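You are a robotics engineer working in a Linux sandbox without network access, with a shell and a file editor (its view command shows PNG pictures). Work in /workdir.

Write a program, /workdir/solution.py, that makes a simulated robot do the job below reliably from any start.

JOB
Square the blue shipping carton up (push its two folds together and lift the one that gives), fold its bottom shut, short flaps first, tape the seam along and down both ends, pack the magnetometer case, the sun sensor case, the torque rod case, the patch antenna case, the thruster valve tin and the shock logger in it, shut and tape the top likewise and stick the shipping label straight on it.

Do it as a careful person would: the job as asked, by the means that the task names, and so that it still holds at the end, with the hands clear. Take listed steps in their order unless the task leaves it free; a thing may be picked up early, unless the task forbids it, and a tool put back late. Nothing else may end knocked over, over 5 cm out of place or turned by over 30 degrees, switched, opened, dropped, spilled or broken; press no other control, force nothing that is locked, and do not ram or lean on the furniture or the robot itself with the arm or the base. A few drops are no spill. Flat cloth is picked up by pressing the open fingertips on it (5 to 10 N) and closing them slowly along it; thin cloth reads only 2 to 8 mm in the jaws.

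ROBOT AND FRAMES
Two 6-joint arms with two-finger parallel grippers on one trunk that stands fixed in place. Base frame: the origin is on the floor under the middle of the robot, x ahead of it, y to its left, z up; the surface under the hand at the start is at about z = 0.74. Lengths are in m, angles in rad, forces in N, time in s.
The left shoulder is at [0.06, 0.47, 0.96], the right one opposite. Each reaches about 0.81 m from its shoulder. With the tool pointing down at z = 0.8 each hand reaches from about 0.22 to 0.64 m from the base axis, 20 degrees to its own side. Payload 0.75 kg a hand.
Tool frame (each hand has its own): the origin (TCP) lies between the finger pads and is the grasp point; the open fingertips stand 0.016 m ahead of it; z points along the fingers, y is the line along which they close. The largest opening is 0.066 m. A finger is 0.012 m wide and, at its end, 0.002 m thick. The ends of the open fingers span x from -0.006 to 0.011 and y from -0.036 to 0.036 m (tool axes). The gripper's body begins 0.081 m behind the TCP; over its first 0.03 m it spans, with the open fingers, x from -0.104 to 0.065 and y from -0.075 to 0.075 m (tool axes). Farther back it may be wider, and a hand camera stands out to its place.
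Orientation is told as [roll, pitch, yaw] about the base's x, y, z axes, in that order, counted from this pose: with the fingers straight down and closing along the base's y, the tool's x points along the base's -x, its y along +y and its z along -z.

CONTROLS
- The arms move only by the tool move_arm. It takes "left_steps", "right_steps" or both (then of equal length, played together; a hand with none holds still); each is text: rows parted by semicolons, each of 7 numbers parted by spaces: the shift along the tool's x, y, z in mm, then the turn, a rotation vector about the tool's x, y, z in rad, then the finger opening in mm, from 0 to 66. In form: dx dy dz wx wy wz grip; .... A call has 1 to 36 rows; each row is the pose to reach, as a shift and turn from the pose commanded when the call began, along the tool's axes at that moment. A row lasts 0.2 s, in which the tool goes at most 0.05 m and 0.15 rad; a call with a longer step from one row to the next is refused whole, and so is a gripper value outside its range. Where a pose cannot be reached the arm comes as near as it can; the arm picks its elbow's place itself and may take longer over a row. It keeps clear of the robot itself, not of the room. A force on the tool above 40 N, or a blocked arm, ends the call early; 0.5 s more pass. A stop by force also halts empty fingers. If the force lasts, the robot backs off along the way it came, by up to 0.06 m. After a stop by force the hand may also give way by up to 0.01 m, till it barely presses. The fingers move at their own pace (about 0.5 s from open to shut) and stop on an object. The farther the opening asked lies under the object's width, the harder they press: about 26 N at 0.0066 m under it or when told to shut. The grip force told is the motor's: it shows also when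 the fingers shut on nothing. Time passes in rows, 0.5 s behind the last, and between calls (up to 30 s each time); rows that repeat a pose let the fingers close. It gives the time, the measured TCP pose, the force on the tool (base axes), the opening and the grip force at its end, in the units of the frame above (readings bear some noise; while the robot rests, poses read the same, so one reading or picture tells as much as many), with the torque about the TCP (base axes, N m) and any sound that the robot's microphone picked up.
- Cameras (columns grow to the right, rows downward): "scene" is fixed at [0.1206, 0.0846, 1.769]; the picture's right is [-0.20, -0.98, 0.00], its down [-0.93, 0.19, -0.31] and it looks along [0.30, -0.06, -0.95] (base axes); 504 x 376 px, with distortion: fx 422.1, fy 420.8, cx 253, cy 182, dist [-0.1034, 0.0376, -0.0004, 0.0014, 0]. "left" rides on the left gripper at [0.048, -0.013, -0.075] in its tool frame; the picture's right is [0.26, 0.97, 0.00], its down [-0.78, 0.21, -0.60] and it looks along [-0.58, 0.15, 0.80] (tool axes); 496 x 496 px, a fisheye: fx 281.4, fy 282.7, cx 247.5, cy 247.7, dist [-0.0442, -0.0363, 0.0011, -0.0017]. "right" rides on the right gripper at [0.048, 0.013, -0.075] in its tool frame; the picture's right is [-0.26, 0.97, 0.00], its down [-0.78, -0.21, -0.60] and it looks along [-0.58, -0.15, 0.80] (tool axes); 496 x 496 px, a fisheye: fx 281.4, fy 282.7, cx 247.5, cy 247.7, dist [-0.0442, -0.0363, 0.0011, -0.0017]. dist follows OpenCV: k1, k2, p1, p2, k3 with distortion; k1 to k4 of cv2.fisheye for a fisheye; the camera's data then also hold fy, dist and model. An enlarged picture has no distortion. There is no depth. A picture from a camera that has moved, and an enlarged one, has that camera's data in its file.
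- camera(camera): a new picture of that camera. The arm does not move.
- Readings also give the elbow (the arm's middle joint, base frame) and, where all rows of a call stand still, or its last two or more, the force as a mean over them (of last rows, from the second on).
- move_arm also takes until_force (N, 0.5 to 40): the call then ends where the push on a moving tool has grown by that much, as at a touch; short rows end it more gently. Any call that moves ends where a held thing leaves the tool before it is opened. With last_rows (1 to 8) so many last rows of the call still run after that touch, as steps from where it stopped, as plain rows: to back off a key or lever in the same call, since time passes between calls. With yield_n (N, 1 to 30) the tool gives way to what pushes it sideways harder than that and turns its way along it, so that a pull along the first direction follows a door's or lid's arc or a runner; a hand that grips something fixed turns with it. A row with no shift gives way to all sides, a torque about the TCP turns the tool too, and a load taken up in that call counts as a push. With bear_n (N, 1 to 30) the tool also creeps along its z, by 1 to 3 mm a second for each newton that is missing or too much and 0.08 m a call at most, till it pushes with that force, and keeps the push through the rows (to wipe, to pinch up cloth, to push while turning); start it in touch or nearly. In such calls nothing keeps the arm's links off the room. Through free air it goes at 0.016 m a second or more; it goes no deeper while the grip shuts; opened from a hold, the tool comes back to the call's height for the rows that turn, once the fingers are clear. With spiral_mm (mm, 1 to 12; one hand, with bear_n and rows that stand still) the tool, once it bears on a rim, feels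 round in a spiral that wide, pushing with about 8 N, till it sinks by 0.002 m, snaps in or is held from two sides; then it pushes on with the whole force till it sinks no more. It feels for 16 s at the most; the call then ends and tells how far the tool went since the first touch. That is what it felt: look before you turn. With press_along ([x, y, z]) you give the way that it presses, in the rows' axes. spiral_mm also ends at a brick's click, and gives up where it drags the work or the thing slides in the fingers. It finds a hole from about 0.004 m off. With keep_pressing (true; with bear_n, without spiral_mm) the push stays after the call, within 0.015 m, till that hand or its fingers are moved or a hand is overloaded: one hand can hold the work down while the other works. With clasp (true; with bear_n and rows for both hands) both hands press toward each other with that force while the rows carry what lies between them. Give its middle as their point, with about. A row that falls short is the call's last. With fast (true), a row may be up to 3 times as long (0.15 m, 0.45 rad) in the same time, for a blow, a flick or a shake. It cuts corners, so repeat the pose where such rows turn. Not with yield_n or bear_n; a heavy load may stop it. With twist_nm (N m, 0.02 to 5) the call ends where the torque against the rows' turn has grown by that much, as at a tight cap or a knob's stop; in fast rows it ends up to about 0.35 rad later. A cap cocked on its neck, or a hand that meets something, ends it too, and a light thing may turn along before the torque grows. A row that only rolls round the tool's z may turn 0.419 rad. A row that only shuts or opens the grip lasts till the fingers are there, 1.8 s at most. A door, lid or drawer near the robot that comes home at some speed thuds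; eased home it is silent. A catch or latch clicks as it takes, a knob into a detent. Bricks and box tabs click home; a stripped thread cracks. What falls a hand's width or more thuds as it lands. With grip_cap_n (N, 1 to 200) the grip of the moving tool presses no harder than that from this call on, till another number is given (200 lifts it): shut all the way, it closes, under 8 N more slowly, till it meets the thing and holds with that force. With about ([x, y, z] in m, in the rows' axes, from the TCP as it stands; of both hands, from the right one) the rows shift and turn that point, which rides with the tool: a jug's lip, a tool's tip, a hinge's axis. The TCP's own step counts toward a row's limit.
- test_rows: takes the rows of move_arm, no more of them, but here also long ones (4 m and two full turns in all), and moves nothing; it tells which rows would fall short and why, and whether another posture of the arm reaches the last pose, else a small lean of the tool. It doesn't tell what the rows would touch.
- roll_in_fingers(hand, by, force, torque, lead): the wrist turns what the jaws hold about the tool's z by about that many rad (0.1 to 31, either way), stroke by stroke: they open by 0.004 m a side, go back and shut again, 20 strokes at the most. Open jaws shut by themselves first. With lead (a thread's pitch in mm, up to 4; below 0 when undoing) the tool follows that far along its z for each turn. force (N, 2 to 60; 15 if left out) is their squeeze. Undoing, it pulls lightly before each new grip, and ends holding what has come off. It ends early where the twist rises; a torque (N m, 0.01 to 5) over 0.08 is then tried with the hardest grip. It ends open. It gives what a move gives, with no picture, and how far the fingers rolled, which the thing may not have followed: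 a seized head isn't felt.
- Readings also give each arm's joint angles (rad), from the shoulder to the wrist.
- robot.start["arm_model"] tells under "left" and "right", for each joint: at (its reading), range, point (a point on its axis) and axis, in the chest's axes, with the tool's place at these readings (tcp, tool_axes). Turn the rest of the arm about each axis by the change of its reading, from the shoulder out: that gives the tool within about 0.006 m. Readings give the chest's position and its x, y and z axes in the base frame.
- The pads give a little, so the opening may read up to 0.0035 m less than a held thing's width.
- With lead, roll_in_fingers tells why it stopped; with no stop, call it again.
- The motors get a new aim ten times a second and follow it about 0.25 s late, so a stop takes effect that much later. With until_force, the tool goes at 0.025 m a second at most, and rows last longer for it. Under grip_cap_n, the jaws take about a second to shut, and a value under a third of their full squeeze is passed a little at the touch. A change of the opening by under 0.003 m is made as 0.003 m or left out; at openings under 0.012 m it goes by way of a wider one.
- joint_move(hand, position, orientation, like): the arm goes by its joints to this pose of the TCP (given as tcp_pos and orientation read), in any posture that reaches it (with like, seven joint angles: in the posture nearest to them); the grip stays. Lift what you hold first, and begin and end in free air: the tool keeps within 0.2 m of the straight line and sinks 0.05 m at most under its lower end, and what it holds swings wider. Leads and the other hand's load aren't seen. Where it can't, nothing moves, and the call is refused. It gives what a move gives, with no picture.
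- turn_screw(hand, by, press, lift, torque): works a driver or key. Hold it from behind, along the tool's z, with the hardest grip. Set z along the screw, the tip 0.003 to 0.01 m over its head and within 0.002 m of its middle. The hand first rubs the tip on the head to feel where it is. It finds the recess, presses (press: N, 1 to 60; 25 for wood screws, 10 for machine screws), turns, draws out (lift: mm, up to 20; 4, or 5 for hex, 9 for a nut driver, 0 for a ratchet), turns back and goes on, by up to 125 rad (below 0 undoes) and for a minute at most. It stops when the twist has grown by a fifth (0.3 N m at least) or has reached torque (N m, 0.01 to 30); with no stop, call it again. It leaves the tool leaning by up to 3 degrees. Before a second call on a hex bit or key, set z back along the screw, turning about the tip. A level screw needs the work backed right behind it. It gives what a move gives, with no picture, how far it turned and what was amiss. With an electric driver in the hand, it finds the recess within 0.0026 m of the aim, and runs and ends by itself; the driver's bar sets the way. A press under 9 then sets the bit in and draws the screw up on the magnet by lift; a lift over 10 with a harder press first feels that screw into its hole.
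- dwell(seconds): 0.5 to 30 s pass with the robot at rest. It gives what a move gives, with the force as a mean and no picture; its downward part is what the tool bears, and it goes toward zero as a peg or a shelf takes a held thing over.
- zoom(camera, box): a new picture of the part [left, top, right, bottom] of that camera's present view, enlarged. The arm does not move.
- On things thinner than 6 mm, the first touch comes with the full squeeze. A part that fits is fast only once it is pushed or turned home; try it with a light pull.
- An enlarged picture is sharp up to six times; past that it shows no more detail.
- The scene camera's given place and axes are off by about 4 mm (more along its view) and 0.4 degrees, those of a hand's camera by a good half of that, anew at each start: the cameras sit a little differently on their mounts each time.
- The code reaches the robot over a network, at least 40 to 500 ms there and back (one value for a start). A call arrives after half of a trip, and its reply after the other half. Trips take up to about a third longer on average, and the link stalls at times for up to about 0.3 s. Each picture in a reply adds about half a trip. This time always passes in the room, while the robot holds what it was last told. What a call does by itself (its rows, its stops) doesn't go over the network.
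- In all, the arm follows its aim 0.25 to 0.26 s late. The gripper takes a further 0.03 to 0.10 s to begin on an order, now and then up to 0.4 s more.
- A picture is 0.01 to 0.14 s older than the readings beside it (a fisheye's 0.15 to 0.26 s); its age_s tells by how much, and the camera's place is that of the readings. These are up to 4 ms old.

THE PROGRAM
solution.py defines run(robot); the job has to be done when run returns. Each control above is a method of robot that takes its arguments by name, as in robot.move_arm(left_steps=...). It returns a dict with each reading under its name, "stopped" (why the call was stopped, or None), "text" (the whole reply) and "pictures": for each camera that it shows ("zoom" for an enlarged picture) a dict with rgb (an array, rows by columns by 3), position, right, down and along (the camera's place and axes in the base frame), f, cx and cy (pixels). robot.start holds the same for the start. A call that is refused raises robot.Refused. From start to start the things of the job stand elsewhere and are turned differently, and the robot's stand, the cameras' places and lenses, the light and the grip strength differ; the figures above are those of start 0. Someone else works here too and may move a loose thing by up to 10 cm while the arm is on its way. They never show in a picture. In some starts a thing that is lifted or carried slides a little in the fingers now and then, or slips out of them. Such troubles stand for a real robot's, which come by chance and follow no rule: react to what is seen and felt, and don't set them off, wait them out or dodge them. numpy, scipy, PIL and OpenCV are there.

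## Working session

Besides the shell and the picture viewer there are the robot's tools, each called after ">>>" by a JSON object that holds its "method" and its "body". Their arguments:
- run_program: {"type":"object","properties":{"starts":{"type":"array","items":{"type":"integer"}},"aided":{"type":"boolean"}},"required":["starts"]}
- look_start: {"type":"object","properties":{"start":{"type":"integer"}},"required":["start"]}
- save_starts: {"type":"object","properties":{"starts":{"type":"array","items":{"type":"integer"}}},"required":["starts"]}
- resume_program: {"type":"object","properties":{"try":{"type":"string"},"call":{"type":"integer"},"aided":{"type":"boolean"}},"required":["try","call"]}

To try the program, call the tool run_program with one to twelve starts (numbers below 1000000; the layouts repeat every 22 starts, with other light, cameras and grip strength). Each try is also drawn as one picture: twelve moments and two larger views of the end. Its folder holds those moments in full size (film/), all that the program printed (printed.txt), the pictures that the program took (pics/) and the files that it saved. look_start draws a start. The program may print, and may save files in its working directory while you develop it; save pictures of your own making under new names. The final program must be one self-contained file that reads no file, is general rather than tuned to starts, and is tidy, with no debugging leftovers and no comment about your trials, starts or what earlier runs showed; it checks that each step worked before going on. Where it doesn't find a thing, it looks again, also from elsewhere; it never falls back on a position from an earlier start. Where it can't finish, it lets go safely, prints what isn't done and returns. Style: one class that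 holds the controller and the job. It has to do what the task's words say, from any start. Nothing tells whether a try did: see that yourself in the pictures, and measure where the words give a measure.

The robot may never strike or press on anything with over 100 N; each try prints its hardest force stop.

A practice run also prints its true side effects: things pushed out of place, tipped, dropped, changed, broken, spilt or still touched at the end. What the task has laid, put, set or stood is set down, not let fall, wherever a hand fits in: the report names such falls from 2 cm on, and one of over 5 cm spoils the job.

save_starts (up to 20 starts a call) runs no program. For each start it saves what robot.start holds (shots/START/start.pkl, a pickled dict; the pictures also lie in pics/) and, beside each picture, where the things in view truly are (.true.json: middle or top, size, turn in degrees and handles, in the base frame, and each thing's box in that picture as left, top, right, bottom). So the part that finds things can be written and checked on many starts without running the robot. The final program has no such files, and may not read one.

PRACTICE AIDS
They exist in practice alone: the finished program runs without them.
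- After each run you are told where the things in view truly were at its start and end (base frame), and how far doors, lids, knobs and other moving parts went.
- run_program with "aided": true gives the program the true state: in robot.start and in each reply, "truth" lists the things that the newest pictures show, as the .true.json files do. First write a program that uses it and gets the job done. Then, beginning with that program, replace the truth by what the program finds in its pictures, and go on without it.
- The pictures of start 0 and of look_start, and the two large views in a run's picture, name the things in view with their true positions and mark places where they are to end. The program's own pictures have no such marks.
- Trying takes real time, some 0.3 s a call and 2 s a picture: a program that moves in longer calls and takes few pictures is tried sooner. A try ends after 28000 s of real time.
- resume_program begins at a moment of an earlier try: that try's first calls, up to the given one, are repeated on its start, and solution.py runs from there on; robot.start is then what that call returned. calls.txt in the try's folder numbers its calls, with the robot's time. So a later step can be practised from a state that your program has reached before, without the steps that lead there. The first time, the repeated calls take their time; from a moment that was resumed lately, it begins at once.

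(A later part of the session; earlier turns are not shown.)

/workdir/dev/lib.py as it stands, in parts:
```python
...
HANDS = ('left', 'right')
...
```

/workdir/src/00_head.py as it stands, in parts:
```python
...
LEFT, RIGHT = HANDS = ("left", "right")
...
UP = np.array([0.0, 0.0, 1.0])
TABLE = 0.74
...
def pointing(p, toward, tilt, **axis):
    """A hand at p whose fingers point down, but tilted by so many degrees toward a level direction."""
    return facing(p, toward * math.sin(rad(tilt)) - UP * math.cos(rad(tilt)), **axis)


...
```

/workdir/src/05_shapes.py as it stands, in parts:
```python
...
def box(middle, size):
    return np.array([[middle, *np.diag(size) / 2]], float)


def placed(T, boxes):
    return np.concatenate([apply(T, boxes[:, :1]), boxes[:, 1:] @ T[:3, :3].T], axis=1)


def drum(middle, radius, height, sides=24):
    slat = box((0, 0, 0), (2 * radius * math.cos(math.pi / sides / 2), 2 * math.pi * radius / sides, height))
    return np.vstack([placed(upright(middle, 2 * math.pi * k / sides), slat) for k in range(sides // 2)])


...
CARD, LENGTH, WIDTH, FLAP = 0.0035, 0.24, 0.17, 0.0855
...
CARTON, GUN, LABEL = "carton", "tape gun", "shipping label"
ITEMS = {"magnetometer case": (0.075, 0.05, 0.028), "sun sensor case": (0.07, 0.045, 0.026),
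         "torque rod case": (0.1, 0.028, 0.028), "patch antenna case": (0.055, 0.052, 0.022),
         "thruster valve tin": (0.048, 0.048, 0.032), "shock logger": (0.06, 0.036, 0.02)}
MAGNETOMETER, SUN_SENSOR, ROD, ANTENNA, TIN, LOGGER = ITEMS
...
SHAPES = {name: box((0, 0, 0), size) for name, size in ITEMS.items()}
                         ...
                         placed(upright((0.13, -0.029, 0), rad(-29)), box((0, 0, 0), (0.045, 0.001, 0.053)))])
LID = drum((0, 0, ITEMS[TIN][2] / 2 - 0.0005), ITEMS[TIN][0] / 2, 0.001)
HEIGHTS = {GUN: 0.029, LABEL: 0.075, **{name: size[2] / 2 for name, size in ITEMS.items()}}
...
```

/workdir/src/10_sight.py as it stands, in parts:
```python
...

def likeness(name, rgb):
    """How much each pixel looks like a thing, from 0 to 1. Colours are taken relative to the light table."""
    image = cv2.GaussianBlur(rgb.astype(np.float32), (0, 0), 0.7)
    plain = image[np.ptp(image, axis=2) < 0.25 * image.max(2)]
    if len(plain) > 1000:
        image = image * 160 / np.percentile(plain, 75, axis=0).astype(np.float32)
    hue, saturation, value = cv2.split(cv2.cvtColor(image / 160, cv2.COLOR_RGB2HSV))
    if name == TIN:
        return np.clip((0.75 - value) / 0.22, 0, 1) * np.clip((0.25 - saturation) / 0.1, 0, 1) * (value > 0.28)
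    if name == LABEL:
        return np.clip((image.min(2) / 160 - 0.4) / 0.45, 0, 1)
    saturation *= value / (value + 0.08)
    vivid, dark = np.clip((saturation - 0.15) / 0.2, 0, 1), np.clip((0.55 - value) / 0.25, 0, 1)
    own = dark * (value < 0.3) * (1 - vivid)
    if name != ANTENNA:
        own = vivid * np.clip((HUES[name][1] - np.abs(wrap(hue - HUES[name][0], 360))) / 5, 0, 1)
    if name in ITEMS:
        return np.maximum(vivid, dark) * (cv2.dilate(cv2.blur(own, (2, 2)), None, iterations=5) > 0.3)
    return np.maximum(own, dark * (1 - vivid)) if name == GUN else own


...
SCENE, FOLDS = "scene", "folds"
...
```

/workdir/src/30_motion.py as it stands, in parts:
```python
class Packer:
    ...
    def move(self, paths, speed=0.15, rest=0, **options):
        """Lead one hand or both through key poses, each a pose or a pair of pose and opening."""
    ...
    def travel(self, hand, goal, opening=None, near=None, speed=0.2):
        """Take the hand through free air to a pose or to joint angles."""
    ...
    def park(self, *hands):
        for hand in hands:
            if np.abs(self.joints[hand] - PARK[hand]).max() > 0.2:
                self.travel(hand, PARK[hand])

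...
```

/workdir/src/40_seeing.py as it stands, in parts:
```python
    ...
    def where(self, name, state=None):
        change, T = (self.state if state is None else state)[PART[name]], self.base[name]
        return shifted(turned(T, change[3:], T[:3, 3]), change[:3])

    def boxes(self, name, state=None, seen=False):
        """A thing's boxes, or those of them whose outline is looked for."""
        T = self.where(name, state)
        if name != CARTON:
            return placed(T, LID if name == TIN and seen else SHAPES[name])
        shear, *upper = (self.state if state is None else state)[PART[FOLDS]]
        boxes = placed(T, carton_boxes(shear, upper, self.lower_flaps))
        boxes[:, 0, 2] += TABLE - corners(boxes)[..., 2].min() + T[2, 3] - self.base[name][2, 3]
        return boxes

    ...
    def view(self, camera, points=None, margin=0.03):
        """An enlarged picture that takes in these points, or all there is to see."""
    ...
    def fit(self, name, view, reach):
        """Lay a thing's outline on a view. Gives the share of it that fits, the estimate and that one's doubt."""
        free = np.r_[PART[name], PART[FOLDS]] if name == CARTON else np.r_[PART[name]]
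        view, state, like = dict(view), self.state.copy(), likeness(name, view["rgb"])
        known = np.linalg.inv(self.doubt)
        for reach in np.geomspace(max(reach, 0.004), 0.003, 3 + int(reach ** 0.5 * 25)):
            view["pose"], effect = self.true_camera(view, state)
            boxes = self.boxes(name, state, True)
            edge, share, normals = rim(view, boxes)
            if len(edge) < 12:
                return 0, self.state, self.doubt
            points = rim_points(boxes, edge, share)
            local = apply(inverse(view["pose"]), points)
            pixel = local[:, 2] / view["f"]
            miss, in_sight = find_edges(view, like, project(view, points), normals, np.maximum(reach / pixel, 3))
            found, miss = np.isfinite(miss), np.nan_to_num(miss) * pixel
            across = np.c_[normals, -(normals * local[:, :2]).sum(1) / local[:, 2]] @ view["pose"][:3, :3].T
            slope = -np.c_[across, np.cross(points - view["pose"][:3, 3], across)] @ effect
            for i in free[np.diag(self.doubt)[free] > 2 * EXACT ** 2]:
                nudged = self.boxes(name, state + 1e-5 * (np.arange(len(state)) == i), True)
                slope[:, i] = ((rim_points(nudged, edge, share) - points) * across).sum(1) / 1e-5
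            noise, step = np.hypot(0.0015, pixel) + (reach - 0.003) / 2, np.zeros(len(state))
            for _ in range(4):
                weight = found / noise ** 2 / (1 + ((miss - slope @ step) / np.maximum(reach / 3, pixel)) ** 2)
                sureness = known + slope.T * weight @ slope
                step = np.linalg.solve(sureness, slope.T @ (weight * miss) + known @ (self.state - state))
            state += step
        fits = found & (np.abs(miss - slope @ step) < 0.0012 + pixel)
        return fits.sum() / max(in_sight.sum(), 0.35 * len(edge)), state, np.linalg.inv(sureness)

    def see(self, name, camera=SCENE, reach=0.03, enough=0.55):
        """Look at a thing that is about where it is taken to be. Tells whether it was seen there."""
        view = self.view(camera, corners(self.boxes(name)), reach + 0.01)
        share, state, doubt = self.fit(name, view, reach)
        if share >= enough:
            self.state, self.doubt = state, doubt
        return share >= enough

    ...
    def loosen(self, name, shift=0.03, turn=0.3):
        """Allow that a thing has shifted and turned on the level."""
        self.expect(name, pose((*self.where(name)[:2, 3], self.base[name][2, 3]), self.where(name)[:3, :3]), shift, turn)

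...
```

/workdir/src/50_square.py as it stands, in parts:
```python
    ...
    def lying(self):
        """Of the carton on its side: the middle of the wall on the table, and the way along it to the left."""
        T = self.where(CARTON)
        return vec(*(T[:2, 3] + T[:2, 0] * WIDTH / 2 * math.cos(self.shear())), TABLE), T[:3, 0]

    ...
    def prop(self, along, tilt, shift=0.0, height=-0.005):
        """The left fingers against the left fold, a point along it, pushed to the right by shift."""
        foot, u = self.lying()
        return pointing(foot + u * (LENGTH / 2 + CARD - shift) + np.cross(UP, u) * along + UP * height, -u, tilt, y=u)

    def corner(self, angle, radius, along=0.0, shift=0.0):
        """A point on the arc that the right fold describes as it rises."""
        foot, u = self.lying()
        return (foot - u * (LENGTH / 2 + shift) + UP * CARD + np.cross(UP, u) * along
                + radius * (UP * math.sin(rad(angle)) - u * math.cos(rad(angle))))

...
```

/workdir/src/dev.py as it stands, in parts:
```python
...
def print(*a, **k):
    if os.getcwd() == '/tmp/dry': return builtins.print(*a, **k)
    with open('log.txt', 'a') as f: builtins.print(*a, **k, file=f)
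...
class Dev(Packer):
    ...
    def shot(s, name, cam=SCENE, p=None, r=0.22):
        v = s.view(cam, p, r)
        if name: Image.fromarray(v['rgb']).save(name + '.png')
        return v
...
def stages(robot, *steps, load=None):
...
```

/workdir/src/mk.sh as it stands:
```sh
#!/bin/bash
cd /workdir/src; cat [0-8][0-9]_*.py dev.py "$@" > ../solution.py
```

View /tmp/a.png

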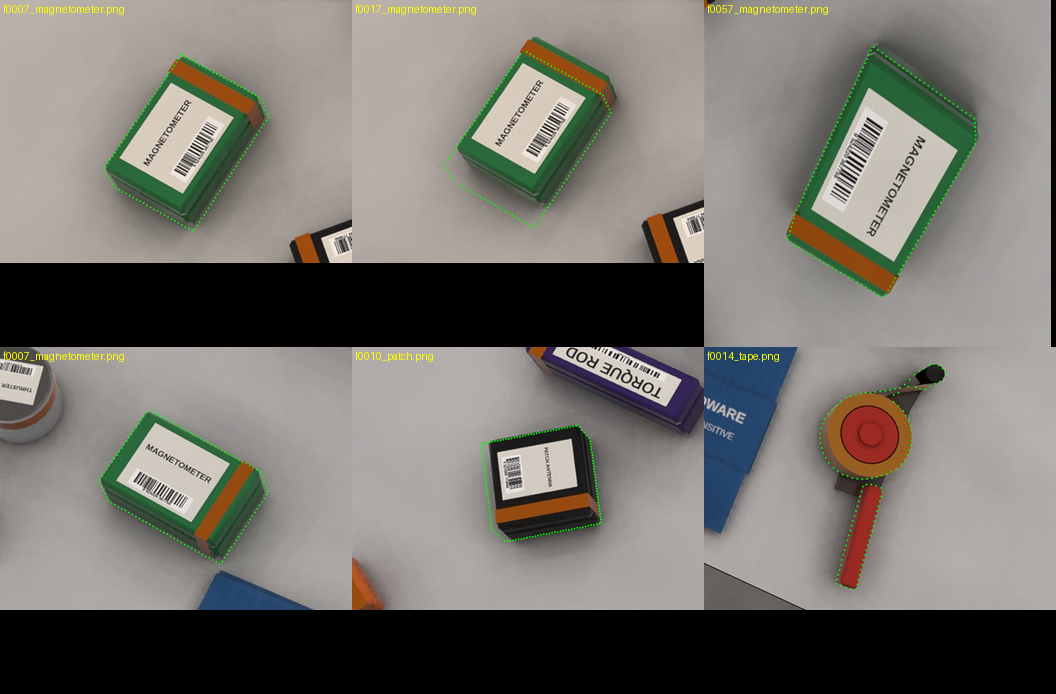

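```bash
cd /workdir/src; python3 - <<'E'
s=open('10_sight.py').read()
s=s.replace('def likeness(name, rgb):','def likeness(name, view):').replace("cv2.GaussianBlur(rgb.astype","cv2.GaussianBlur(view[\"rgb\"].astype")
s=s.replace('''        return np.maximum(vivid, dark) * (cv2.dilate(cv2.blur(own, (2, 2)), None, iterations=5) > 0.3)''','''        band = 2 + int(0.005 * view["f"] / (view["pose"][2, 3] - TABLE))
        return np.maximum(vivid, dark) * (cv2.dilate(cv2.blur(own, (2, 2)), None, iterations=band) > 0.3)''')
open('10_sight.py','w').write(s)
s=open('40_seeing.py').read()
s=s.replace('likeness(name, view["rgb"])','likeness(name, view)').replace("placed(T, LID if name == TIN and seen else SHAPES[name])","placed(T, (OUTLINES if seen else SHAPES)[name])").replace("< 0.0012 + pixel)","< 0.0015 + pixel)")
open('40_seeing.py','w').write(s)
s=open('05_shapes.py').read()
s=s.replace("LID = drum((0, 0, ITEMS[TIN][2] / 2 - 0.0005), ITEMS[TIN][0] / 2, 0.001)","OUTLINES = {**SHAPES, **{name: box((0, 0, 0), np.subtract(size, 0.0016)) for name, size in ITEMS.items()},\n            TIN: drum((0, 0, ITEMS[TIN][2] / 2 - 0.0005), ITEMS[TIN][0] / 2, 0.001)}")
open('05_shapes.py','w').write(s)
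E
cat > y2.py <<'E'
def errs(s):
    print('   err', [np.round((s.where(n)[:2, 3] - s.truth[n]['centre'][:2]) * 1000).astype(int).tolist() for n in (*ITEMS, GUN, LABEL) if n in s.truth], round(s.edge, 3), s.fixtures['board'][0, 0])
def trial(s):
    for lt, rt, sq, lh in ((20, 20, 0.004, -0.002), (20, 20, 0.008, -0.002), (20, 0, 0.006, -0.002)):
        s.loosen(CARTON); s.park(*HANDS); s.see(CARTON); u = s.lying()[1]
        R = lambda a, by, dz=-0.006: pointing(s.corner(a, WIDTH + CARD + by) + UP * dz, u, rt, y=u)
        s.travel(LEFT, s.prop(0, lt, -0.01, 0.05), 0); s.travel(RIGHT, R(2, 0.01, 0.04), 0)
        s.loosen(CARTON, 0.004, 0.03); s.see(CARTON, LEFT, 0.01); s.see(CARTON, RIGHT, 0.01); print('trial', lt, rt, sq)
        s.move({LEFT: s.prop(0, lt, -0.01, lh), RIGHT: R(2, 0.01)}, 0.05)
        s.move({LEFT: s.prop(0, lt, sq, lh), RIGHT: R(2, -sq)}, 0.03)
        for a in (4, 7, 11, 16, 22):
            s.move({RIGHT: R(a, -sq)}, 0.03); s.shot(None, SCENE, (0.4, -0.05, 0.76), 0.25); c = s.truth[CARTON]; print('   ', a, c['centre'], c['tilt'], [v['now'] for k, v in s.truth.items() if 'left wall' in k])
        s.move({RIGHT: [R(a, -sq) for a in (16, 11, 7, 4, 2)]}, 0.03); s.move({LEFT: [s.prop(0, lt, -0.01, lh), s.prop(0, lt, -0.01, 0.05)], RIGHT: [R(2, 0.01), R(2, 0.01, 0.04)]}, 0.05)
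def run(robot): stages(robot, 'survey', 'calibrate', errs, '>cal', trial)
E
./mk.sh y2.py; ./dry.py 5 | tail -5
```

```text
  File "<string>", line 1119, in stages
  File "<string>", line 1133, in trial
KeyError: 'carton'

dry end 5 22.699999999999996
```

>>> {"method": "run_program", "body": {"starts": [5,9], "aided": true}}

```text
start 5: the program ran to its end; ended at 164 s after 110 calls; force stops 0; side effects: none; picture: runs/058_start5/film.png
truly, at the start (base frame, m): blue shipping carton middle [0.358, 0.023, 0.742], turned -89.0 degrees; magnetometer case middle [0.479, 0.206, 0.754], turned -82.0 degrees; blue shipping carton inside top [0.314, 0.022, 0.828], turned -89.0 degrees; sun sensor case middle [0.447, 0.36, 0.753], turned 106.0 degrees; torque rod case middle [0.589, 0.177, 0.754], turned -20.0 degrees; patch antenna case middle [0.486, 0.456, 0.751], turned 139.0 degrees; thruster valve tin middle [0.39, 0.237, 0.756], turned 4.0 degrees; shock logger middle [0.347, 0.336, 0.75], turned 145.0 degrees; shipping label middle [0.727, -0.324, 0.815], turned -91.0 degrees; blue shipping carton back wall middle [0.362, -0.147, 0.752], turned to 178.0 degrees (shut 90.0, open 0.0); blue shipping carton back bottom flap middle [0.268, -0.149, 0.752], turned to 0.0 degrees (shut 90.0, open 0.0); blue shipping carton left wall middle [0.357, 0.058, 0.749], turned to 2.0 degrees (shut 90.0, open 0.0); blue shipping carton front bottom flap middle [0.264, 0.021, 0.742], turned to 0.0 degrees (shut 90.0, open 0.0); blue shipping carton back top flap middle [0.456, -0.145, 0.752], turned to 0.0 degrees (shut 90.0, open 0.0); blue shipping carton left bottom flap middle [0.267, 0.056, 0.749], turned to 0.0 degrees (shut 90.0, open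 0.0); blue shipping carton front top flap middle [0.452, 0.025, 0.742], turned to 0.0 degrees (shut 90.0, open 0.0)
truly, at the end (base frame, m): blue shipping carton middle [0.362, 0.021, 0.742], turned -89.0 degrees; magnetometer case middle [0.479, 0.206, 0.754], turned -82.0 degrees; blue shipping carton inside top [0.317, 0.021, 0.828], turned -89.0 degrees; sun sensor case middle [0.447, 0.36, 0.753], turned 106.0 degrees; torque rod case middle [0.589, 0.177, 0.754], turned -20.0 degrees; patch antenna case middle [0.486, 0.456, 0.751], turned 139.0 degrees; thruster valve tin middle [0.39, 0.237, 0.756], turned 4.0 degrees; shock logger middle [0.347, 0.336, 0.75], turned 145.0 degrees; shipping label middle [0.727, -0.324, 0.815], turned -91.0 degrees; blue shipping carton left wall middle [0.361, 0.056, 0.749], turned to 2.0 degrees (shut 90.0, open 0.0); blue shipping carton back wall middle [0.363, -0.149, 0.752], turned to 178.0 degrees (shut 90.0, open 0.0); blue shipping carton left bottom flap middle [0.271, 0.055, 0.749], turned to 0.0 degrees (shut 90.0, open 0.0); blue shipping carton left top flap middle [0.451, 0.057, 0.749], turned to 0.0 degrees (shut 90.0, open 0.0); blue shipping carton right bottom flap middle [0.274, -0.185, 0.745], turned to -0.0 degrees (shut 90.0, open 0.0); blue shipping carton back top flap middle [0.457, -0.148, 0.752], turned to 0.0 degrees (shut 90.0, open 0.0); blue shipping carton back bottom flap middle [0.269, -0.15, 0.752], turned to 0.0 degrees (shut 90.0, open 0.0)
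truly, parts that move: blue shipping carton back wall turns from 90 (shut) to 0 (open) degrees: 178 at the start, 178 to 178 on the way, 178 at the end; blue shipping carton back bottom flap turns from 90 (shut) to 0 (open) degrees: 0 at the start, 0 to 0 on the way, 0 at the end; blue shipping carton left wall turns from 90 (shut) to 0 (open) degrees: 2 at the start, 2 to 2 on the way, 2 at the end; blue shipping carton front bottom flap turns from 90 (shut) to 0 (open) degrees: 0 at the start, 0 to 0 on the way, 0 at the end; blue shipping carton back top flap turns from 90 (shut) to 0 (open) degrees: 0 at the start, 0 to 0 on the way, 0 at the end; blue shipping carton left bottom flap turns from 90 (shut) to 0 (open) degrees: 0 at the start, 0 to 0 on the way, 0 at the end; blue shipping carton front top flap turns from 90 (shut) to 0 (open) degrees: 0 at the start, 0 to 0 on the way, 0 at the end; blue shipping carton left top flap turns from 90 (shut) to 0 (open) degrees: 0 at the start, 0 to 0 on the way, 0 at the end

start 9: the program ran to its end; ended at 183 s after 110 calls; force stops 0; side effects: none; picture: runs/058_start9/film.png
truly, at the start (base frame, m): blue shipping carton middle [0.349, -0.078, 0.742], turned -73.0 degrees; magnetometer case middle [0.572, -0.044, 0.754], turned -29.0 degrees; blue shipping carton inside top [0.306, -0.091, 0.828], turned -73.0 degrees; sun sensor case middle [0.438, 0.152, 0.753], turned 23.0 degrees; torque rod case middle [0.387, 0.322, 0.754], turned -88.0 degrees; patch antenna case middle [0.525, 0.33, 0.751], turned 83.0 degrees; thruster valve tin middle [0.591, 0.186, 0.756], turned 72.0 degrees; shock logger middle [0.433, 0.23, 0.75], turned 7.0 degrees; shipping label middle [0.687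, -0.4, 0.815], turned -109.0 degrees; blue shipping carton left bottom flap middle [0.252, -0.07, 0.749], turned to 0.0 degrees (shut 90.0, open 0.0); blue shipping carton front bottom flap middle [0.259, -0.105, 0.742], turned to 0.0 degrees (shut 90.0, open 0.0); blue shipping carton left wall middle [0.338, -0.044, 0.749], turned to 2.0 degrees (shut 90.0, open 0.0); blue shipping carton left top flap middle [0.425, -0.019, 0.749], turned to 0.0 degrees (shut 90.0, open 0.0); blue shipping carton back bottom flap middle [0.307, -0.268, 0.752], turned to 0.0 degrees (shut 90.0, open 0.0); blue shipping carton front top flap middle [0.438, -0.051, 0.742], turned to 0.0 degrees (shut 90.0, open 0.0); blue shipping carton back wall middle [0.397, -0.241, 0.752], turned to 178.0 degrees (shut 90.0, open 0.0)
truly, at the end (base frame, m): blue shipping carton middle [0.351, -0.077, 0.742], turned -73.0 degrees; magnetometer case middle [0.572, -0.044, 0.754], turned -29.0 degrees; blue shipping carton inside top [0.309, -0.09, 0.828], turned -73.0 degrees; sun sensor case middle [0.438, 0.152, 0.753], turned 23.0 degrees; torque rod case middle [0.387, 0.322, 0.754], turned -88.0 degrees; patch antenna case middle [0.525, 0.33, 0.751], turned 83.0 degrees; thruster valve tin middle [0.591, 0.186, 0.756], turned 72.0 degrees; shock logger middle [0.433, 0.23, 0.75], turned 7.0 degrees; shipping label middle [0.687, -0.4, 0.815], turned -109.0 degrees; red tape gun middle [0.439, -0.477, 0.769], turned 14.0 degrees; blue shipping carton right wall middle [0.411, -0.273, 0.745], turned to 2.0 degrees (shut 90.0, open 0.0); blue shipping carton left wall middle [0.341, -0.043, 0.749], turned to 2.0 degrees (shut 90.0, open 0.0); blue shipping carton back wall middle [0.401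, -0.239, 0.752], turned to 178.0 degrees (shut 90.0, open 0.0); blue shipping carton right bottom flap middle [0.325, -0.299, 0.745], turned to -0.0 degrees (shut 90.0, open 0.0); blue shipping carton left bottom flap middle [0.255, -0.069, 0.749], turned to 0.0 degrees (shut 90.0, open 0.0); blue shipping carton left top flap middle [0.427, -0.017, 0.749], turned to 0.0 degrees (shut 90.0, open 0.0)
truly, parts that move: blue shipping carton left bottom flap turns from 90 (shut) to 0 (open) degrees: 0 at the start, 0 to 0 on the way, 0 at the end; blue shipping carton front bottom flap turns from 90 (shut) to 0 (open) degrees: 0 at the start, 0 to 0 on the way, 0 at the end; blue shipping carton left wall turns from 90 (shut) to 0 (open) degrees: 2 at the start, 2 to 2 on the way, 2 at the end; blue shipping carton left top flap turns from 90 (shut) to 0 (open) degrees: 0 at the start, 0 to 0 on the way, 0 at the end; blue shipping carton back bottom flap turns from 90 (shut) to 0 (open) degrees: 0 at the start, 0 to 0 on the way, 0 at the end; blue shipping carton front top flap turns from 90 (shut) to 0 (open) degrees: 0 at the start, 0 to 0 on the way, 0 at the end; blue shipping carton back wall turns from 90 (shut) to 0 (open) degrees: 178 at the start, 178 to 178 on the way, 178 at the end; blue shipping carton back top flap turns from 90 (shut) to 0 (open) degrees: 0 at the start, 0 to 0 on the way, 0 at the end
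```

```bash
cd /workdir/runs; for d in 058_start5 058_start9; do grep -v "fit carton\|truth" $d/log.txt | cut -c1-150 | sed -n '2,200p' | sed 's/g0.0//g; s/t=[0-9]* mv//' ; done | head -90
```

```text
  [9] fit magnetometer scene 0.71 [0.483 0.198 0.754] 98.4  
  [10] fit sun scene 0.97 [0.451 0.35  0.753] 105.5  
  [11] fit torque scene 0.97 [0.591 0.166 0.754] 160.8  
  [12] fit patch scene 0.99 [0.489 0.443 0.751] 138.6  
  [13] fit thruster scene 0.98 [0.393 0.227 0.756] -2.0  
  [14] fit shock scene 1.00 [0.352 0.325 0.75 ] 144.9  
  [16] fit tape scene 0.72 [ 0.46  -0.428  0.769] -11.3  
  [17] fit shipping scene 0.89 [ 0.729 -0.333  0.815] -0.8  
== calibrate
== errs
   err [[3, 1], [2, 0], [2, 2], [1, 0], [2, 0], [3, 0], [7, 2], [6, 3]] 0.254 [0.845 0.012 0.911]
== >cal
checkpoint cal call 43
== trial
trial 20 20 0.004
[51]  | l [0.357 0.159 0.74 ] e[-1  1  2] F[-4  7 11]  | r [ 0.369 -0.279  0.744] e[-2 -1  0] F[ 1 -1  2] 
[52]  | l [0.361 0.149 0.741] e[3 5 3] F[-8 15 12]  | r [ 0.371 -0.266  0.743] e[ 1 -1  0] F[-5 -4  4] 
[53]  | l [0.362 0.148 0.74 ] e[3 3 2] F[-5 12 11]  | r [ 0.374 -0.267  0.748] e[ 3 -3 -2] F[ 1 -6 -4] 
    4 [0.36, 0.023, 0.743] 1 [2.0]
[55]  | l [0.362 0.147 0.74 ] e[3 3 2] F[-6 12 10]  | r [ 0.374 -0.267  0.758] e[ 4 -3  0] F[ 1 -7 -4] 
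    7 [0.36, 0.023, 0.746] 2 [2.0]
[57]  | l [0.362 0.147 0.74 ] e[4 3 2] F[-6 12 11]  | r [ 0.374 -0.266  0.769] e[ 3 -5 -1] F[ 0 -7 -3] 
    11 [0.36, 0.023, 0.75] 4 [2.0]
[59]  | l [0.362 0.147 0.74 ] e[4 3 2] F[-6 13 13]  | r [ 0.373 -0.265  0.782] e[ 2 -7 -2] F[ -2 -10  -4] 
    16 [0.359, 0.023, 0.754] 6 [2.0]
[61]  | l [0.362 0.147 0.74 ] e[4 3 2] F[-5 14 13]  | r [ 0.374 -0.263  0.799] e[  4 -11  -2] F[ -1 -14  -2] 
    22 [0.36, 0.024, 0.758] 8 [2.0]
[63]  | l [0.362 0.147 0.74 ] e[4 3 2] F[-3  8  8]  | r [ 0.37  -0.268  0.743] e[-1 -3 -1] F[-1 -4  5] 
[64]  | l [0.361 0.159 0.791] e[2 0 1] F[-1  0 -3]  | r [ 0.373 -0.279  0.791] e[2 0 1] F[-1  0 -4] 
trial 20 20 0.008
[74]  | l [0.358 0.158 0.74 ] e[-1  0  2] F[-1  4 11]  | r [ 0.37  -0.28   0.744] e[-1 -1  0] F[0 0 1] 
[75]  | l [0.364 0.147 0.74 ] e[3 8 2] F[-7 17 13]  | r [ 0.372 -0.267  0.743] e[ 2 -6  0] F[ -7 -11   7] 
[76]  | l [0.364 0.147 0.74 ] e[4 7 2] F[-7 16 11]  | r [ 0.371 -0.268  0.745] e[ 0 -7 -4] F[ -1 -11  -4] 
    4 [0.36, 0.022, 0.743] 0 [2.0]
[78]  | l [0.364 0.146 0.74 ] e[4 7 2] F[-6 15 12]  | r [ 0.373 -0.268  0.755] e[ 3 -7 -2] F[  0 -11  -4] 
    7 [0.361, 0.022, 0.746] 2 [2.0]
[80]  | l [0.364 0.146 0.74 ] e[4 7 2] F[-5 16 11]  | r [ 0.373 -0.267  0.767] e[ 3 -8 -2] F[ -1 -10  -3] 
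    11 [0.361, 0.021, 0.749] 3 [2.0]
[82]  | l [0.365 0.146 0.74 ] e[4 7 2] F[-7 18 13]  | r [ 0.374 -0.266  0.781] e[  4 -11  -2] F[ -2 -14  -4] 
    16 [0.361, 0.022, 0.753] 5 [2.0]
[84]  | l [0.365 0.146 0.74 ] e[4 7 2] F[-7 18 14]  | r [ 0.375 -0.265  0.797] e[  4 -15  -3] F[ -1 -19  -2] 
    22 [0.361, 0.022, 0.758] 8 [2.0]
[86]  | l [0.365 0.146 0.74 ] e[5 7 2] F[-4 14 10]  | r [ 0.372 -0.269  0.743] e[ 1 -7  0] F[ -2 -11   8] 
[87]  | l [0.361 0.158 0.79 ] e[1 1 0] F[-1  1 -4]  | r [ 0.373 -0.28   0.791] e[2 0 2] F[-1  0 -3] 
trial 20 0 0.006
[97]  | l [0.361 0.156 0.74 ] e[-1  1  2] F[-1  4 10]  | r [ 0.37  -0.283  0.744] e[-3 -1  0] F[ 0 -1  2] 
[98]  | l [0.366 0.146 0.74 ] e[4 7 2] F[-6 16 11]  | r [ 0.373 -0.271  0.743] e[ 1 -6  0] F[ -6 -12   7] 
[99]  | l [0.367 0.146 0.74 ] e[5 7 2] F[-6 15 11]  | r [ 0.373 -0.272  0.747] e[ 1 -7 -3] F[  1 -10  -4] 
    4 [0.362, 0.022, 0.743] 0 [2.0]
[101]  | l [0.367 0.146 0.74 ] e[5 6 2] F[-5 14 10]  | r [ 0.373 -0.272  0.756] e[ 1 -8 -2] F[-1 -9 -3] 
    7 [0.362, 0.021, 0.746] 2 [2.0]
[103]  | l [0.367 0.146 0.74 ] e[5 6 2] F[-5 15 11]  | r [ 0.372 -0.272  0.767] e[ 1 -9 -2] F[ -1 -10  -3] 
    11 [0.362, 0.021, 0.749] 3 [2.0]
[105]  | l [0.367 0.146 0.74 ] e[5 6 2] F[-6 16 12]  | r [ 0.373 -0.27   0.781] e[  2 -12  -3] F[ -1 -12  -3] 
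    16 [0.362, 0.021, 0.753] 5 [2.0]
[107]  | l [0.367 0.146 0.74 ] e[5 6 2] F[-6 17 14]  | r [ 0.375 -0.268  0.798] e[  3 -15  -3] F[ -2 -16  -2] 
    22 [0.362, 0.022, 0.758] 8 [2.0]
[109]  | l [0.367 0.145 0.74 ] e[5 6 2] F[-3 13  9]  | r [ 0.371 -0.273  0.743] e[ 0 -8  0] F[-1 -8  7] 
[110]  | l [0.364 0.156 0.79 ] e[2 0 0] F[-1  0 -4]  | r [ 0.374 -0.281  0.791] e[2 0 1] F[-1  0 -3] 
[110] t=164 end | l [0.364 0.156 0.79 ] e[2 0 0] F[-1  0 -4]  | r [ 0.374 -0.281  0.791] e[2 0 1] F[-1  0 -3] 
  [9] fit magnetometer scene 0.84 [ 0.57  -0.039  0.754] 150.5  
  [10] fit sun scene 1.00 [0.437 0.157 0.753] 23.0  
  [11] fit torque scene 0.68 [0.387 0.327 0.754] 91.5  
  [12] fit patch scene 0.98 [0.523 0.333 0.751] 82.1  
  [13] fit thruster scene 0.99 [0.589 0.188 0.756] 2.9  
  [14] fit shock scene 1.00 [0.433 0.234 0.75 ] 7.4  
  [16] fit tape scene 0.75 [ 0.435 -0.473  0.769] 13.9  
  [17] fit shipping scene 1.00 [ 0.685 -0.397  0.815] -19.4  
== calibrate
== errs
   err [[1, 0], [1, -1], [2, -1], [0, -1], [0, -2], [1, -1], [0, 0], [0, 0]] 0.244 [ 0.823 -0.112  0.911]
== >cal
checkpoint cal call 43
== trial
trial 20 20 0.004
[51]  | l [0.31  0.049 0.738] e[-2 -2  0] F[-3  4  4]  | r [ 0.433 -0.368  0.743] e[-3  0 -1] F[ 0 -1  2] 
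[52]  | l [0.315 0.04  0.738] e[-1  3  0] F[-6 12  6]  | r [ 0.432 -0.357  0.743] e[ 0 -3  0] F[ 6 -3 -3] 
[53]  | l [0.315 0.04  0.738] e[-1  2  0] F[-5 12  8]  | r [ 0.432 -0.357  0.749] e[ 0 -3 -1] F[ 6 -2 -5] 
    4 [0.348, -0.077, 0.744] 1 [2.0]
[55]  | l [0.315 0.04  0.738] e[-1  2  0] F[-5 12  6]  | r [ 0.431 -0.357  0.757] e[ 0 -4 -1] F[ 5 -2 -4] 
    7 [0.348, -0.077, 0.746] 2 [2.0]
[57]  | l [0.315 0.039 0.738] e[0 2 0] F[-6 12  7]  | r [ 0.431 -0.357  0.769] e[ 0 -5 -1] F[ 4 -4 -3] 
    11 [0.348, -0.077, 0.75] 4 [2.0]
[59]  | l [0.315 0.039 0.738] e[0 2 0] F[-6 13  8]  | r [ 0.43  -0.356  0.781] e[ 0 -8 -3] F[ 2 -5 -3] 
    16 [0.348, -0.077, 0.753] 5 [2.0]
[61]  | l [0.315 0.039 0.738] e[0 2 0] F[-6 13 10]  | r [ 0.433 -0.353  0.801] e[  5 -10   0] F[ 1 -8 -4] 
    22 [0.349, -0.076, 0.759] 8 [2.0]
[63]  | l [0.315 0.039 0.738] e[0 2 0] F[-6 10  8]  | r [ 0.433 -0.358  0.743] e[ 1 -3  0] F[-4 -2  1] 
[64]  | l [0.312 0.051 0.791] e[0 0 1] F[ 0  1 -3]  | r [ 0.436 -0.368  0.79 ] e[0 0 0] F[-1  1 -4] 
trial 20 20 0.008
```

```bash
cd /workdir/runs; ls | head -24 | tr '\n' ' '; for d in $(ls | head -17); do echo "--- $d"; sed -n '/^def run/,$p' $d/solution.py | grep -c "corner\|sq"; grep -il "right wall" $d/printed.txt; done 2>&1 | paste - - - | head -20
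```

```text
002_start7 003_start7 004_start7 005_start0 006_start0 007_start0 008_start0 009_start0 010_start2 011_start2 012_start2 013_start2 014_start2 015_start2 016_start2 017_start2 018_start2 019_start2 020_start2 021_start2 022_start2 023_start2 024_start2 025_start2 --- 002_start7	0	--- 003_start7
0	--- 004_start7	0
--- 005_start0	0	--- 006_start0
0	--- 007_start0	0
--- 008_start0	0	--- 009_start0
0	--- 010_start2	0
--- 011_start2	0	--- 012_start2
0	--- 013_start2	0
013_start2/printed.txt	--- 014_start2	0
014_start2/printed.txt	--- 015_start2	0
--- 016_start2	3	--- 017_start2
2	--- 018_start2	0
```

```bash
cd /workdir/runs; for d in 013_start2 014_start2 015_start2; do sed -n '/^def run/,$p' $d/solution.py | cut -c1-260; cut -c1-170 $d/printed.txt | head -22; done
```

```text
def run(robot):
    s = Base(robot); s.n=21
    s.scene=s.snap('scene')
    c=s.truth['carton']; C=V(*c['centre']); C[2]=0.74; a=rad(c['yaw']); ex=V(math.cos(a),math.sin(a),0); ey=np.cross(UP,ex)
    def T(t): return frame(ex*math.sin(rad(t))-UP*math.cos(rad(t)), y=-ex)
    s.grip={'left':0,'right':0}
    s.cmd={'left':(V(0.457,0.199,0.749)-V(15.3,23,6.6)/1000,T(25)),'right':(V(0.352,-0.206,0.786)+V(6.8,22.7,23.6)/1000,T(-22))}
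    def poses(t,sh,tl,tr,r=0.17):
        L=C-ex*(0.122-sh); L[2]=0.736
        H=C+ex*(0.12+sh); H[2]=0.7435
        return at(L,T(tl)),at(H+r*(ex*math.cos(rad(t))+UP*math.sin(rad(t))),T(tr))
    def run_(seq,name):
        P=[poses(*q) for q in seq]
        s.play({'left':[p[0] for p in P],'right':[p[1] for p in P]}); s.show(); s.view(name,C+ex*0.08+UP*0.05,0.24); print(seq[-1],s.truth['carton']['tilt'], s.joints())
    run_([(t,0.01,25,-22-(t-20),0.155) for t in range(22,45,3)],'a')
    run_([(t,0.01+(t-45)*0.002,25+(t-45)*0.5,-45-(t-45)*0.5,0.158) for t in range(47,75,3)],'b')
    run_([(t,0.01+(t-45)*0.002,25+(t-45)*0.5,-45-(t-45)*0.5,0.158) for t in range(77,93,3)],'c')
    s.save('c2')
    s.go(right=(s.cmd['right'][0]+ex*0.15,None),step=0.015); s.view('d',C+ex*0.08+UP*0.05,0.24); print(s.joints())
    s.call('dwell',seconds=10); s.view('e',C+ex*0.08+UP*0.05,0.24); print(s.joints())
[23] t=26.8  | l [0.463 0.207 0.752] e[ 6.5 16.3  1.6] r[ 1.2 -0.4  2.9] F[-2.8 11.6  1. ] g0.0 | r [ 0.361 -0.174  0.857] e[ 1.3 -3.8 -4. ] r[-0.6 -0.1  2.1] F[ 1.5 -5. 
(43, 0.01, 25, -45, 0.155) 1 {'left wall': 40.7, 'right wall': 40.7, 'back wall': 139.3, 'left top flap': 0.0, 'right bottom flap': -0.0, 'left bottom flap': 0.0, 'back b
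[25] t=29.7  | l [0.447 0.144 0.75 ] e[4.  6.3 1.4] r[1.1 0.  2.6] F[-5.8  3.8  0.9] g0.0 | r [ 0.362 -0.162  0.9  ] e[-0.2 -0.8 -3.5] r[-0.3  0.2  2.3] F[ 2.9  1.6 -1.4]
(74, 0.068, 39.5, -59.5, 0.158) 17 {'left wall': 37.8, 'right wall': 37.8, 'back wall': 142.2, 'left top flap': 0.0, 'right bottom flap': -0.0, 'left bottom flap': 0.0, '
[27] t=31.9  | l [0.439 0.111 0.747] e[5.  5.8 0.6] r[ 1.1 -0.2  2.5] F[-4.5  4.9  0.5] g0.0 | r [ 0.367 -0.15   0.912] e[ 1.  -0.6  4.3] r[-0.1 -0.7  2. ] F[-0.9 -2.4  1
(92, 0.104, 48.5, -68.5, 0.158) 29 {'left wall': 30.7, 'right wall': 30.7, 'back wall': 149.3, 'left top flap': 0.0, 'right bottom flap': -0.0, 'left bottom flap': 0.0, '
checkpoint c2 call 28
{'left wall': 17.6, 'right wall': 17.6, 'back wall': 162.4, 'left top flap': 0.1, 'right bottom flap': -0.0, 'left bottom flap': -1.0, 'back bottom flap': 0.0, 'back top 
{'left wall': 18.1, 'right wall': 18.1, 'back wall': 161.9, 'left top flap': 0.1, 'right bottom flap': -0.0, 'left bottom flap': -1.0, 'back bottom flap': 0.0, 'back top 
def run(robot):
    s = Base(robot); s.n=21
    s.scene=s.snap('scene')
    c=s.truth['carton']; C=V(*c['centre']); C[2]=0.74; a=rad(c['yaw']); ex=V(math.cos(a),math.sin(a),0); ey=np.cross(UP,ex)
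    def T(t): return frame(ex*math.sin(rad(t))-UP*math.cos(rad(t)), y=-ex)
    s.grip={'left':0,'right':0}
    s.cmd={'left':(V(0.457,0.199,0.749)-V(15.3,23,6.6)/1000,T(25)),'right':(V(0.352,-0.206,0.786)+V(6.8,22.7,23.6)/1000,T(-22))}
    def poses(t,sh,tl,tr,r=0.17):
        L=C-ex*(0.122-sh-0.008); L[2]=0.734
        H=C+ex*(0.12+sh); H[2]=0.7435
        R=T(tr)
        return at(L,T(tl)),at(H+r*(ex*math.cos(rad(t))+UP*math.sin(rad(t)))+R[:,2]*0.008,R)
    def run_(seq,name):
        P=[poses(*q) for q in seq]
        s.play({'left':[p[0] for p in P],'right':[p[1] for p in P]}); s.show(); s.view(name,C+ex*0.08+UP*0.05,0.24); print(seq[-1],s.truth['carton']['tilt'], s.joints()['left wall'])
    run_([(t,0.0,25,-22+(t-20)*0.5,0.16) for t in range(22,45,3)],'a')
    run_([(t,(t-45)*0.002,25+(t-45)*0.5,-10+(t-45)*0.3,0.165) for t in range(47,75,3)],'b')
    run_([(t,(t-45)*0.002,25+(t-45)*0.5,-10+(t-45)*0.3,0.168) for t in range(77,93,3)],'c')
    s.save('c2')
    run_([(t,0.094,50,-10+(t-45)*0.3,0.168) for t in range(95,105,3)],'d')
    s.go(right=(s.cmd['right'][0]+ex*0.13,None),step=0.015); s.view('e',C+ex*0.08+UP*0.05,0.24); print(s.joints())
[23] t=26.8  | l [0.463 0.208 0.75 ] e[ 5.6 15.4  1.1] r[ 1.2 -0.4  2.8] F[-2.9 13.5  0.8] g0.0 | r [ 0.363 -0.169  0.851] e[ -1.7 -14.4  -9.1] r[-1.5  0.8  1.7] F[ -5.4 
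(43, 0.0, 25, -10.5, 0.16) 0 34.2
[25] t=29.7  | l [0.451 0.153 0.747] e[ 8.3 13.3  0.2] r[ 1.4 -0.3  3. ] F[-4.2  9.5  0.7] g0.0 | r [ 0.368 -0.146  0.916] e[ 0.3 -6.2  5.9] r[ 0.4 -0.8  2. ] F[-4.4 -8.8
(74, 0.058, 39.5, -1.3000000000000007, 0.165) 1 69.8
[27] t=31.9  | l [0.44  0.113 0.746] e[5.3 6.  1. ] r[ 1.1 -0.2  2.6] F[-4.2  5.8  0.8] g0.0 | r [ 0.371 -0.127  0.924] e[-1.4 -2.8  5.1] r[ 0.6 -0.7  2.1] F[-4.7 -6.9  2
(92, 0.094, 48.5, 4.1, 0.168) 1 91.8
checkpoint c2 call 28
[29] t=33.7  | l [0.439 0.112 0.746] e[4.7 4.7 1.9] r[0.6 0.1 2.6] F[-3.2  6.3  0.6] g0.0 | r [ 0.38  -0.095  0.92 ] e[-1.9 -4.9  5.4] r[ 0.4 -0.5  2. ] F[-5.4 -9.4  2.6]
(104, 0.094, 50, 7.699999999999999, 0.168) 2 104.8
{'left wall': 57.6, 'right wall': 57.6, 'back wall': 122.4, 'left top flap': 0.0, 'right bottom flap': -0.0, 'left bottom flap': 0.0, 'back bottom flap': 0.0, 'back top f
def run(robot):
    s = Base(robot); s.load('/workdir/runs/014_start2/c2.pkl')
    c=s.truth['carton']; C=V(*c['centre']); C[2]=0.74; a=rad(c['yaw']); ex=V(math.cos(a),math.sin(a),0); ey=np.cross(UP,ex)
    def T(t): return frame(ex*math.sin(rad(t))-UP*math.cos(rad(t)), y=-ex)
    H=C+ex*0.12; H[2]=0.7435
    def P(t,tr,r): R=T(tr); return at(H+r*(ex*math.cos(rad(t))+UP*math.sin(rad(t)))+R[:,2]*0.008,R)
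    def rep(name): s.show(); s.view(name,C+UP*0.05,0.24); c=s.truth['carton']; print(c['centre'],c['tilt'], s.joints()['left wall'],s.joints()['right wall'])
    s.go(right=P(100,30,0.15),step=0.008,turn=0.06); rep('a')
    s.go(left=(s.cmd['left'][0]-ex*0.04+UP*0.02,None),step=0.01); s.go(left=(s.cmd['left'][0]-ex*0.15+UP*0.2,None)); rep('b')
    for i,top in enumerate([135,150,165]):
        s.play({'right':[P(t,30,0.155) for t in range(103,top+1,4)]}); rep('c%d'%i)
        s.play({'right':[P(t,30,0.172) for t in range(top,100,-4)]}); rep('d%d'%i)
        s.play({'right':[P(t,30,0.172) for t in range(100,60,-4)]}); rep('e%d'%i)
        s.play({'right':[P(t,30,0.165) for t in range(64,100,4)]})
[29] t=34.4  | l [0.441 0.113 0.746] e[6.8 6.3 1.6] r[ 0.9 -0.   2.9] F[-3.6  7.9  2.3] g0.0 | r [ 0.383 -0.099  0.913] e[-2.4  0.5 14.5] r[ 1.  -0.9  2.2] F[-7.4 -8.9 11
[0.41, -0.022, 0.746] 2 106.9 106.9
[32] t=38.4  | l [0.481 0.291 0.952] e[ -5.1   1.5 -12.3] r[0.3 1.9 2.3] F[-0.7  0.4 -3.7] g0.0 | r [ 0.383 -0.099  0.905] e[-2.7  0.9  7.3] r[ 0.4 -0.5  2.2] F[-1.8 -3.1
[0.411, -0.02, 0.742] 0 105.4 107.1
[34] t=39.8  | l [0.482 0.292 0.953] e[ -4.9   2.1 -11.3] r[0.3 1.9 2.2] F[-0.2 -0.1 -2.8] g0.0 | r [ 0.39  -0.08   0.896] e[-18.6 -61.1  36. ] r[ 1.5 -1.4  2.7] F[-4.4 -
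[0.415, -0.011, 0.742] 0 105.4 111.9
[36] t=41.0  | l [0.482 0.292 0.954] e[ -4.6   2.1 -10.8] r[0.2 1.8 2.2] F[ 0.8 -0.7 -2.2] g0.0 | r [ 0.391 -0.079  0.898] e[  2.4   8.4 -20.3] r[ 2.1 -2.   2.7] F[-0.5 -
[0.415, -0.011, 0.742] 0 105.4 111.8
[38] t=44.0  | l [0.482 0.292 0.955] e[-4.1  2.1 -9.5] r[0.3 1.6 2.2] F[ 0.4 -0.4 -3.1] g0.0 | r [ 0.356 -0.191  0.888] e[ -1.5   5.9 -17. ] r[ 0.3 -0.2  2.9] F[0.4 3.4 9
[0.416, -0.008, 0.742] 0 78.6 78.6
[41] t=48.0  | l [0.483 0.292 0.956] e[-3.6  2.6 -8.6] r[0.3 1.5 2.2] F[ 2.6  0.7 -2.1] g0.0 | r [ 0.389 -0.079  0.883] e[-25.3 -79.8  47.8] r[ 0.6 -1.1  2.3] F[-0.9 -2.1
[0.43, 0.025, 0.742] 0 106.1 106.1
[43] t=49.2  | l [0.483 0.292 0.957] e[-3.8  2.5 -8.1] r[0.2 1.4 2.2] F[ 1.  -0.3 -1.3] g0.0 | r [ 0.389 -0.079  0.884] e[  1.2  11.2 -34.9] r[ 0.9 -1.4  2.3] F[ 1.8 -0.2
[0.43, 0.025, 0.742] 0 106.1 106.1
[45] t=52.1  | l [0.483 0.292 0.957] e[-3.6  2.6 -7.6] r[0.2 1.3 2.2] F[ 1.8 -0.2 -1.5] g0.0 | r [ 0.361 -0.184  0.872] e[  3.8  13.3 -33.1] r[ 0.9 -1.1  2.3] F[ 0.  -0.5
[0.438, 0.041, 0.742] 0 62.6 62.6
[48] t=56.0  | l [0.483 0.292 0.958] e[-3.3  2.5 -6.7] r[0.2 1.2 2.2] F[ 1.3 -0.8 -1.6] g0.0 | r [ 0.387 -0.077  0.869] e[-31.6 -94.7  73. ] r[ 0.7 -0.9  2.2] F[-2.8 -4.5
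[0.472, 0.163, 0.742] 0 46.5 46.5
[50] t=57.2  | l [0.483 0.292 0.958] e[-3.2  2.5 -6.5] r[0.2 1.2 2.2] F[ 1.6  0.  -1.8] g0.0 | r [ 0.388 -0.075  0.872] e[  0.7  18.2 -47.7] r[ 1.2 -1.3  2.3] F[ 0.4 -0.3
[0.472, 0.163, 0.742] 0 46.5 46.5
[52] t=60.2  | l [0.483 0.292 0.958] e[-3.2  2.6 -6.2] r[0.3 1.1 2.2] F[ 2.1  0.9 -1.2] g0.0 | r [ 0.358 -0.181  0.833] e[  1.2  15.5 -72.2] r[-0.8  0.8  2.6] F[ 4.2  6.2
[0.474, 0.173, 0.742] 0 38.6 38.6
```

```bash
cd /workdir/runs; for d in 012_start2; do sed -n '/^def run/,$p' $d/solution.py | cut -c1-260; cut -c1-190 $d/printed.txt | head -22; done; sed -n '/== trial/,$p' 058_start9/log.txt | grep "^    " | tr '\n' ' '
```

```text
def run(robot):
    s = Base(robot); s.n=21
    s.snap('scene')
    c=s.truth['carton']; C=V(*c['centre']); C[2]=0.74; a=rad(c['yaw']); ex=V(math.cos(a),math.sin(a),0); ey=np.cross(UP,ex)
    def T(t): return frame(ex*math.sin(rad(t))-UP*math.cos(rad(t)), y=-ex)
    s.grip={'left':0,'right':0}
    s.cmd={'left':(V(0.457,0.199,0.749)-V(15.3,23,6.6)/1000,T(25)),'right':(V(0.352,-0.206,0.786)+V(6.8,22.7,23.6)/1000,T(-22))}
    def poses(t,sh,tl,tr,r=0.17):
        L=C-ex*(0.122-sh); L[2]=0.736
        H=C+ex*(0.12+sh); H[2]=0.7435
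        return at(L,T(tl)),at(H+r*(ex*math.cos(rad(t))+UP*math.sin(rad(t))),T(tr))
    def run_(seq,name):
        P=[poses(*q) for q in seq]
        s.play({'left':[p[0] for p in P],'right':[p[1] for p in P]}); s.show(); s.view(name,C+ex*0.08+UP*0.05,0.24); print(seq[-1],s.truth['carton']['tilt'], s.joints())
    run_([(t,0.01,25,-22-(t-20),0.155) for t in range(22,45,3)],'a')
    run_([(t,0.01+(t-45)*0.002,25+(t-45)*0.5,-45-(t-45)*0.5,0.158) for t in range(47,75,3)],'b')
    run_([(t,0.01+(t-45)*0.002,25+(t-45)*0.5,-45-(t-45)*0.5,0.158) for t in range(77,93,3)],'c')
    s.save('c2')
    s.go(right=(s.cmd['right'][0]+ex*0.15,None),step=0.015); s.view('d',C+ex*0.08+UP*0.05,0.24); print(s.joints())
    s.call('dwell',seconds=10); s.view('e',C+ex*0.08+UP*0.05,0.24); print(s.joints())
[23] t=26.9  | l [0.463 0.206 0.752] e[ 6.  14.9  1.3] r[ 1.1 -0.3  2.9] F[-3.  11.1  1. ] g0.0 | r [ 0.362 -0.174  0.856] e[ 1.6 -4.3 -4.8] r[-0.6  0.   1.9] F[ 1.8 -4.9  2.7] g0.0
Traceback (most recent call last):
  File "solution.py", line 191, in run
    run_([(t,0.01,25,-22-(t-20),0.155) for t in range(22,45,3)],'a')
    ~~~~^^^^^^^^^^^^^^^^^^^^^^^^^^^^^^^^^^^^^^^^^^^^^^^^^^^^^^^^^^^^
  File "solution.py", line 190, in run_
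    s.play({'left':[p[0] for p in P],'right':[p[1] for p in P]}); s.show(); s.view(name,C+ex*0.08+UP*0.05,0.24); print(seq[-1],s.truth['carton']['tilt'], s.joints())
                                                                            ~~~~~~^^^^^^^^^^^^^^^^^^^^^^^^^^^^^
  File "solution.py", line 161, in view
    def view(s, name, p, r=0.25): return s.snap('scene', name, boxat(s.scene, p, r))
                                                               ~~~~~^^^^^^^^^^^^^^^
  File "solution.py", line 149, in boxat
    u = project(c, p)[0]; k = c['f'] * r / np.linalg.norm(np.asarray(p) - c['position'])
        ~~~~~~~^^^^^^
  File "solution.py", line 123, in project
    P = np.atleast_2d(np.asarray(P, float)) - c['position']
                                              ~^^^^^^^^^^^^
TypeError: 'NoneType' object is not subscriptable
    4 [0.348, -0.077, 0.744] 1 [2.0]     7 [0.348, -0.077, 0.746] 2 [2.0]     11 [0.348, -0.077, 0.75] 4 [2.0]     16 [0.348, -0.077, 0.753] 5 [2.0]     22 [0.349, -0.076, 0.759] 8 [2.0]     4 [0.35, -0.078, 0.743] 1 [2.0]     7 [0.35, -0.078, 0.746] 2 [2.0]     11 [0.35, -0.078, 0.749] 3 [2.0]     16 [0.351, -0.078, 0.753] 6 [2.0]     22 [0.351, -0.077, 0.759] 8 [2.0]     4 [0.351, -0.076, 0.743] 1 [2.0]     7 [0.35, -0.077, 0.746] 2 [2.0]     11 [0.352, -0.076, 0.75] 4 [2.0]     16 [0.352, -0.076, 0.754] 6 [2.0]     22 [0.352, -0.076, 0.759] 8 [2.0] 
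```

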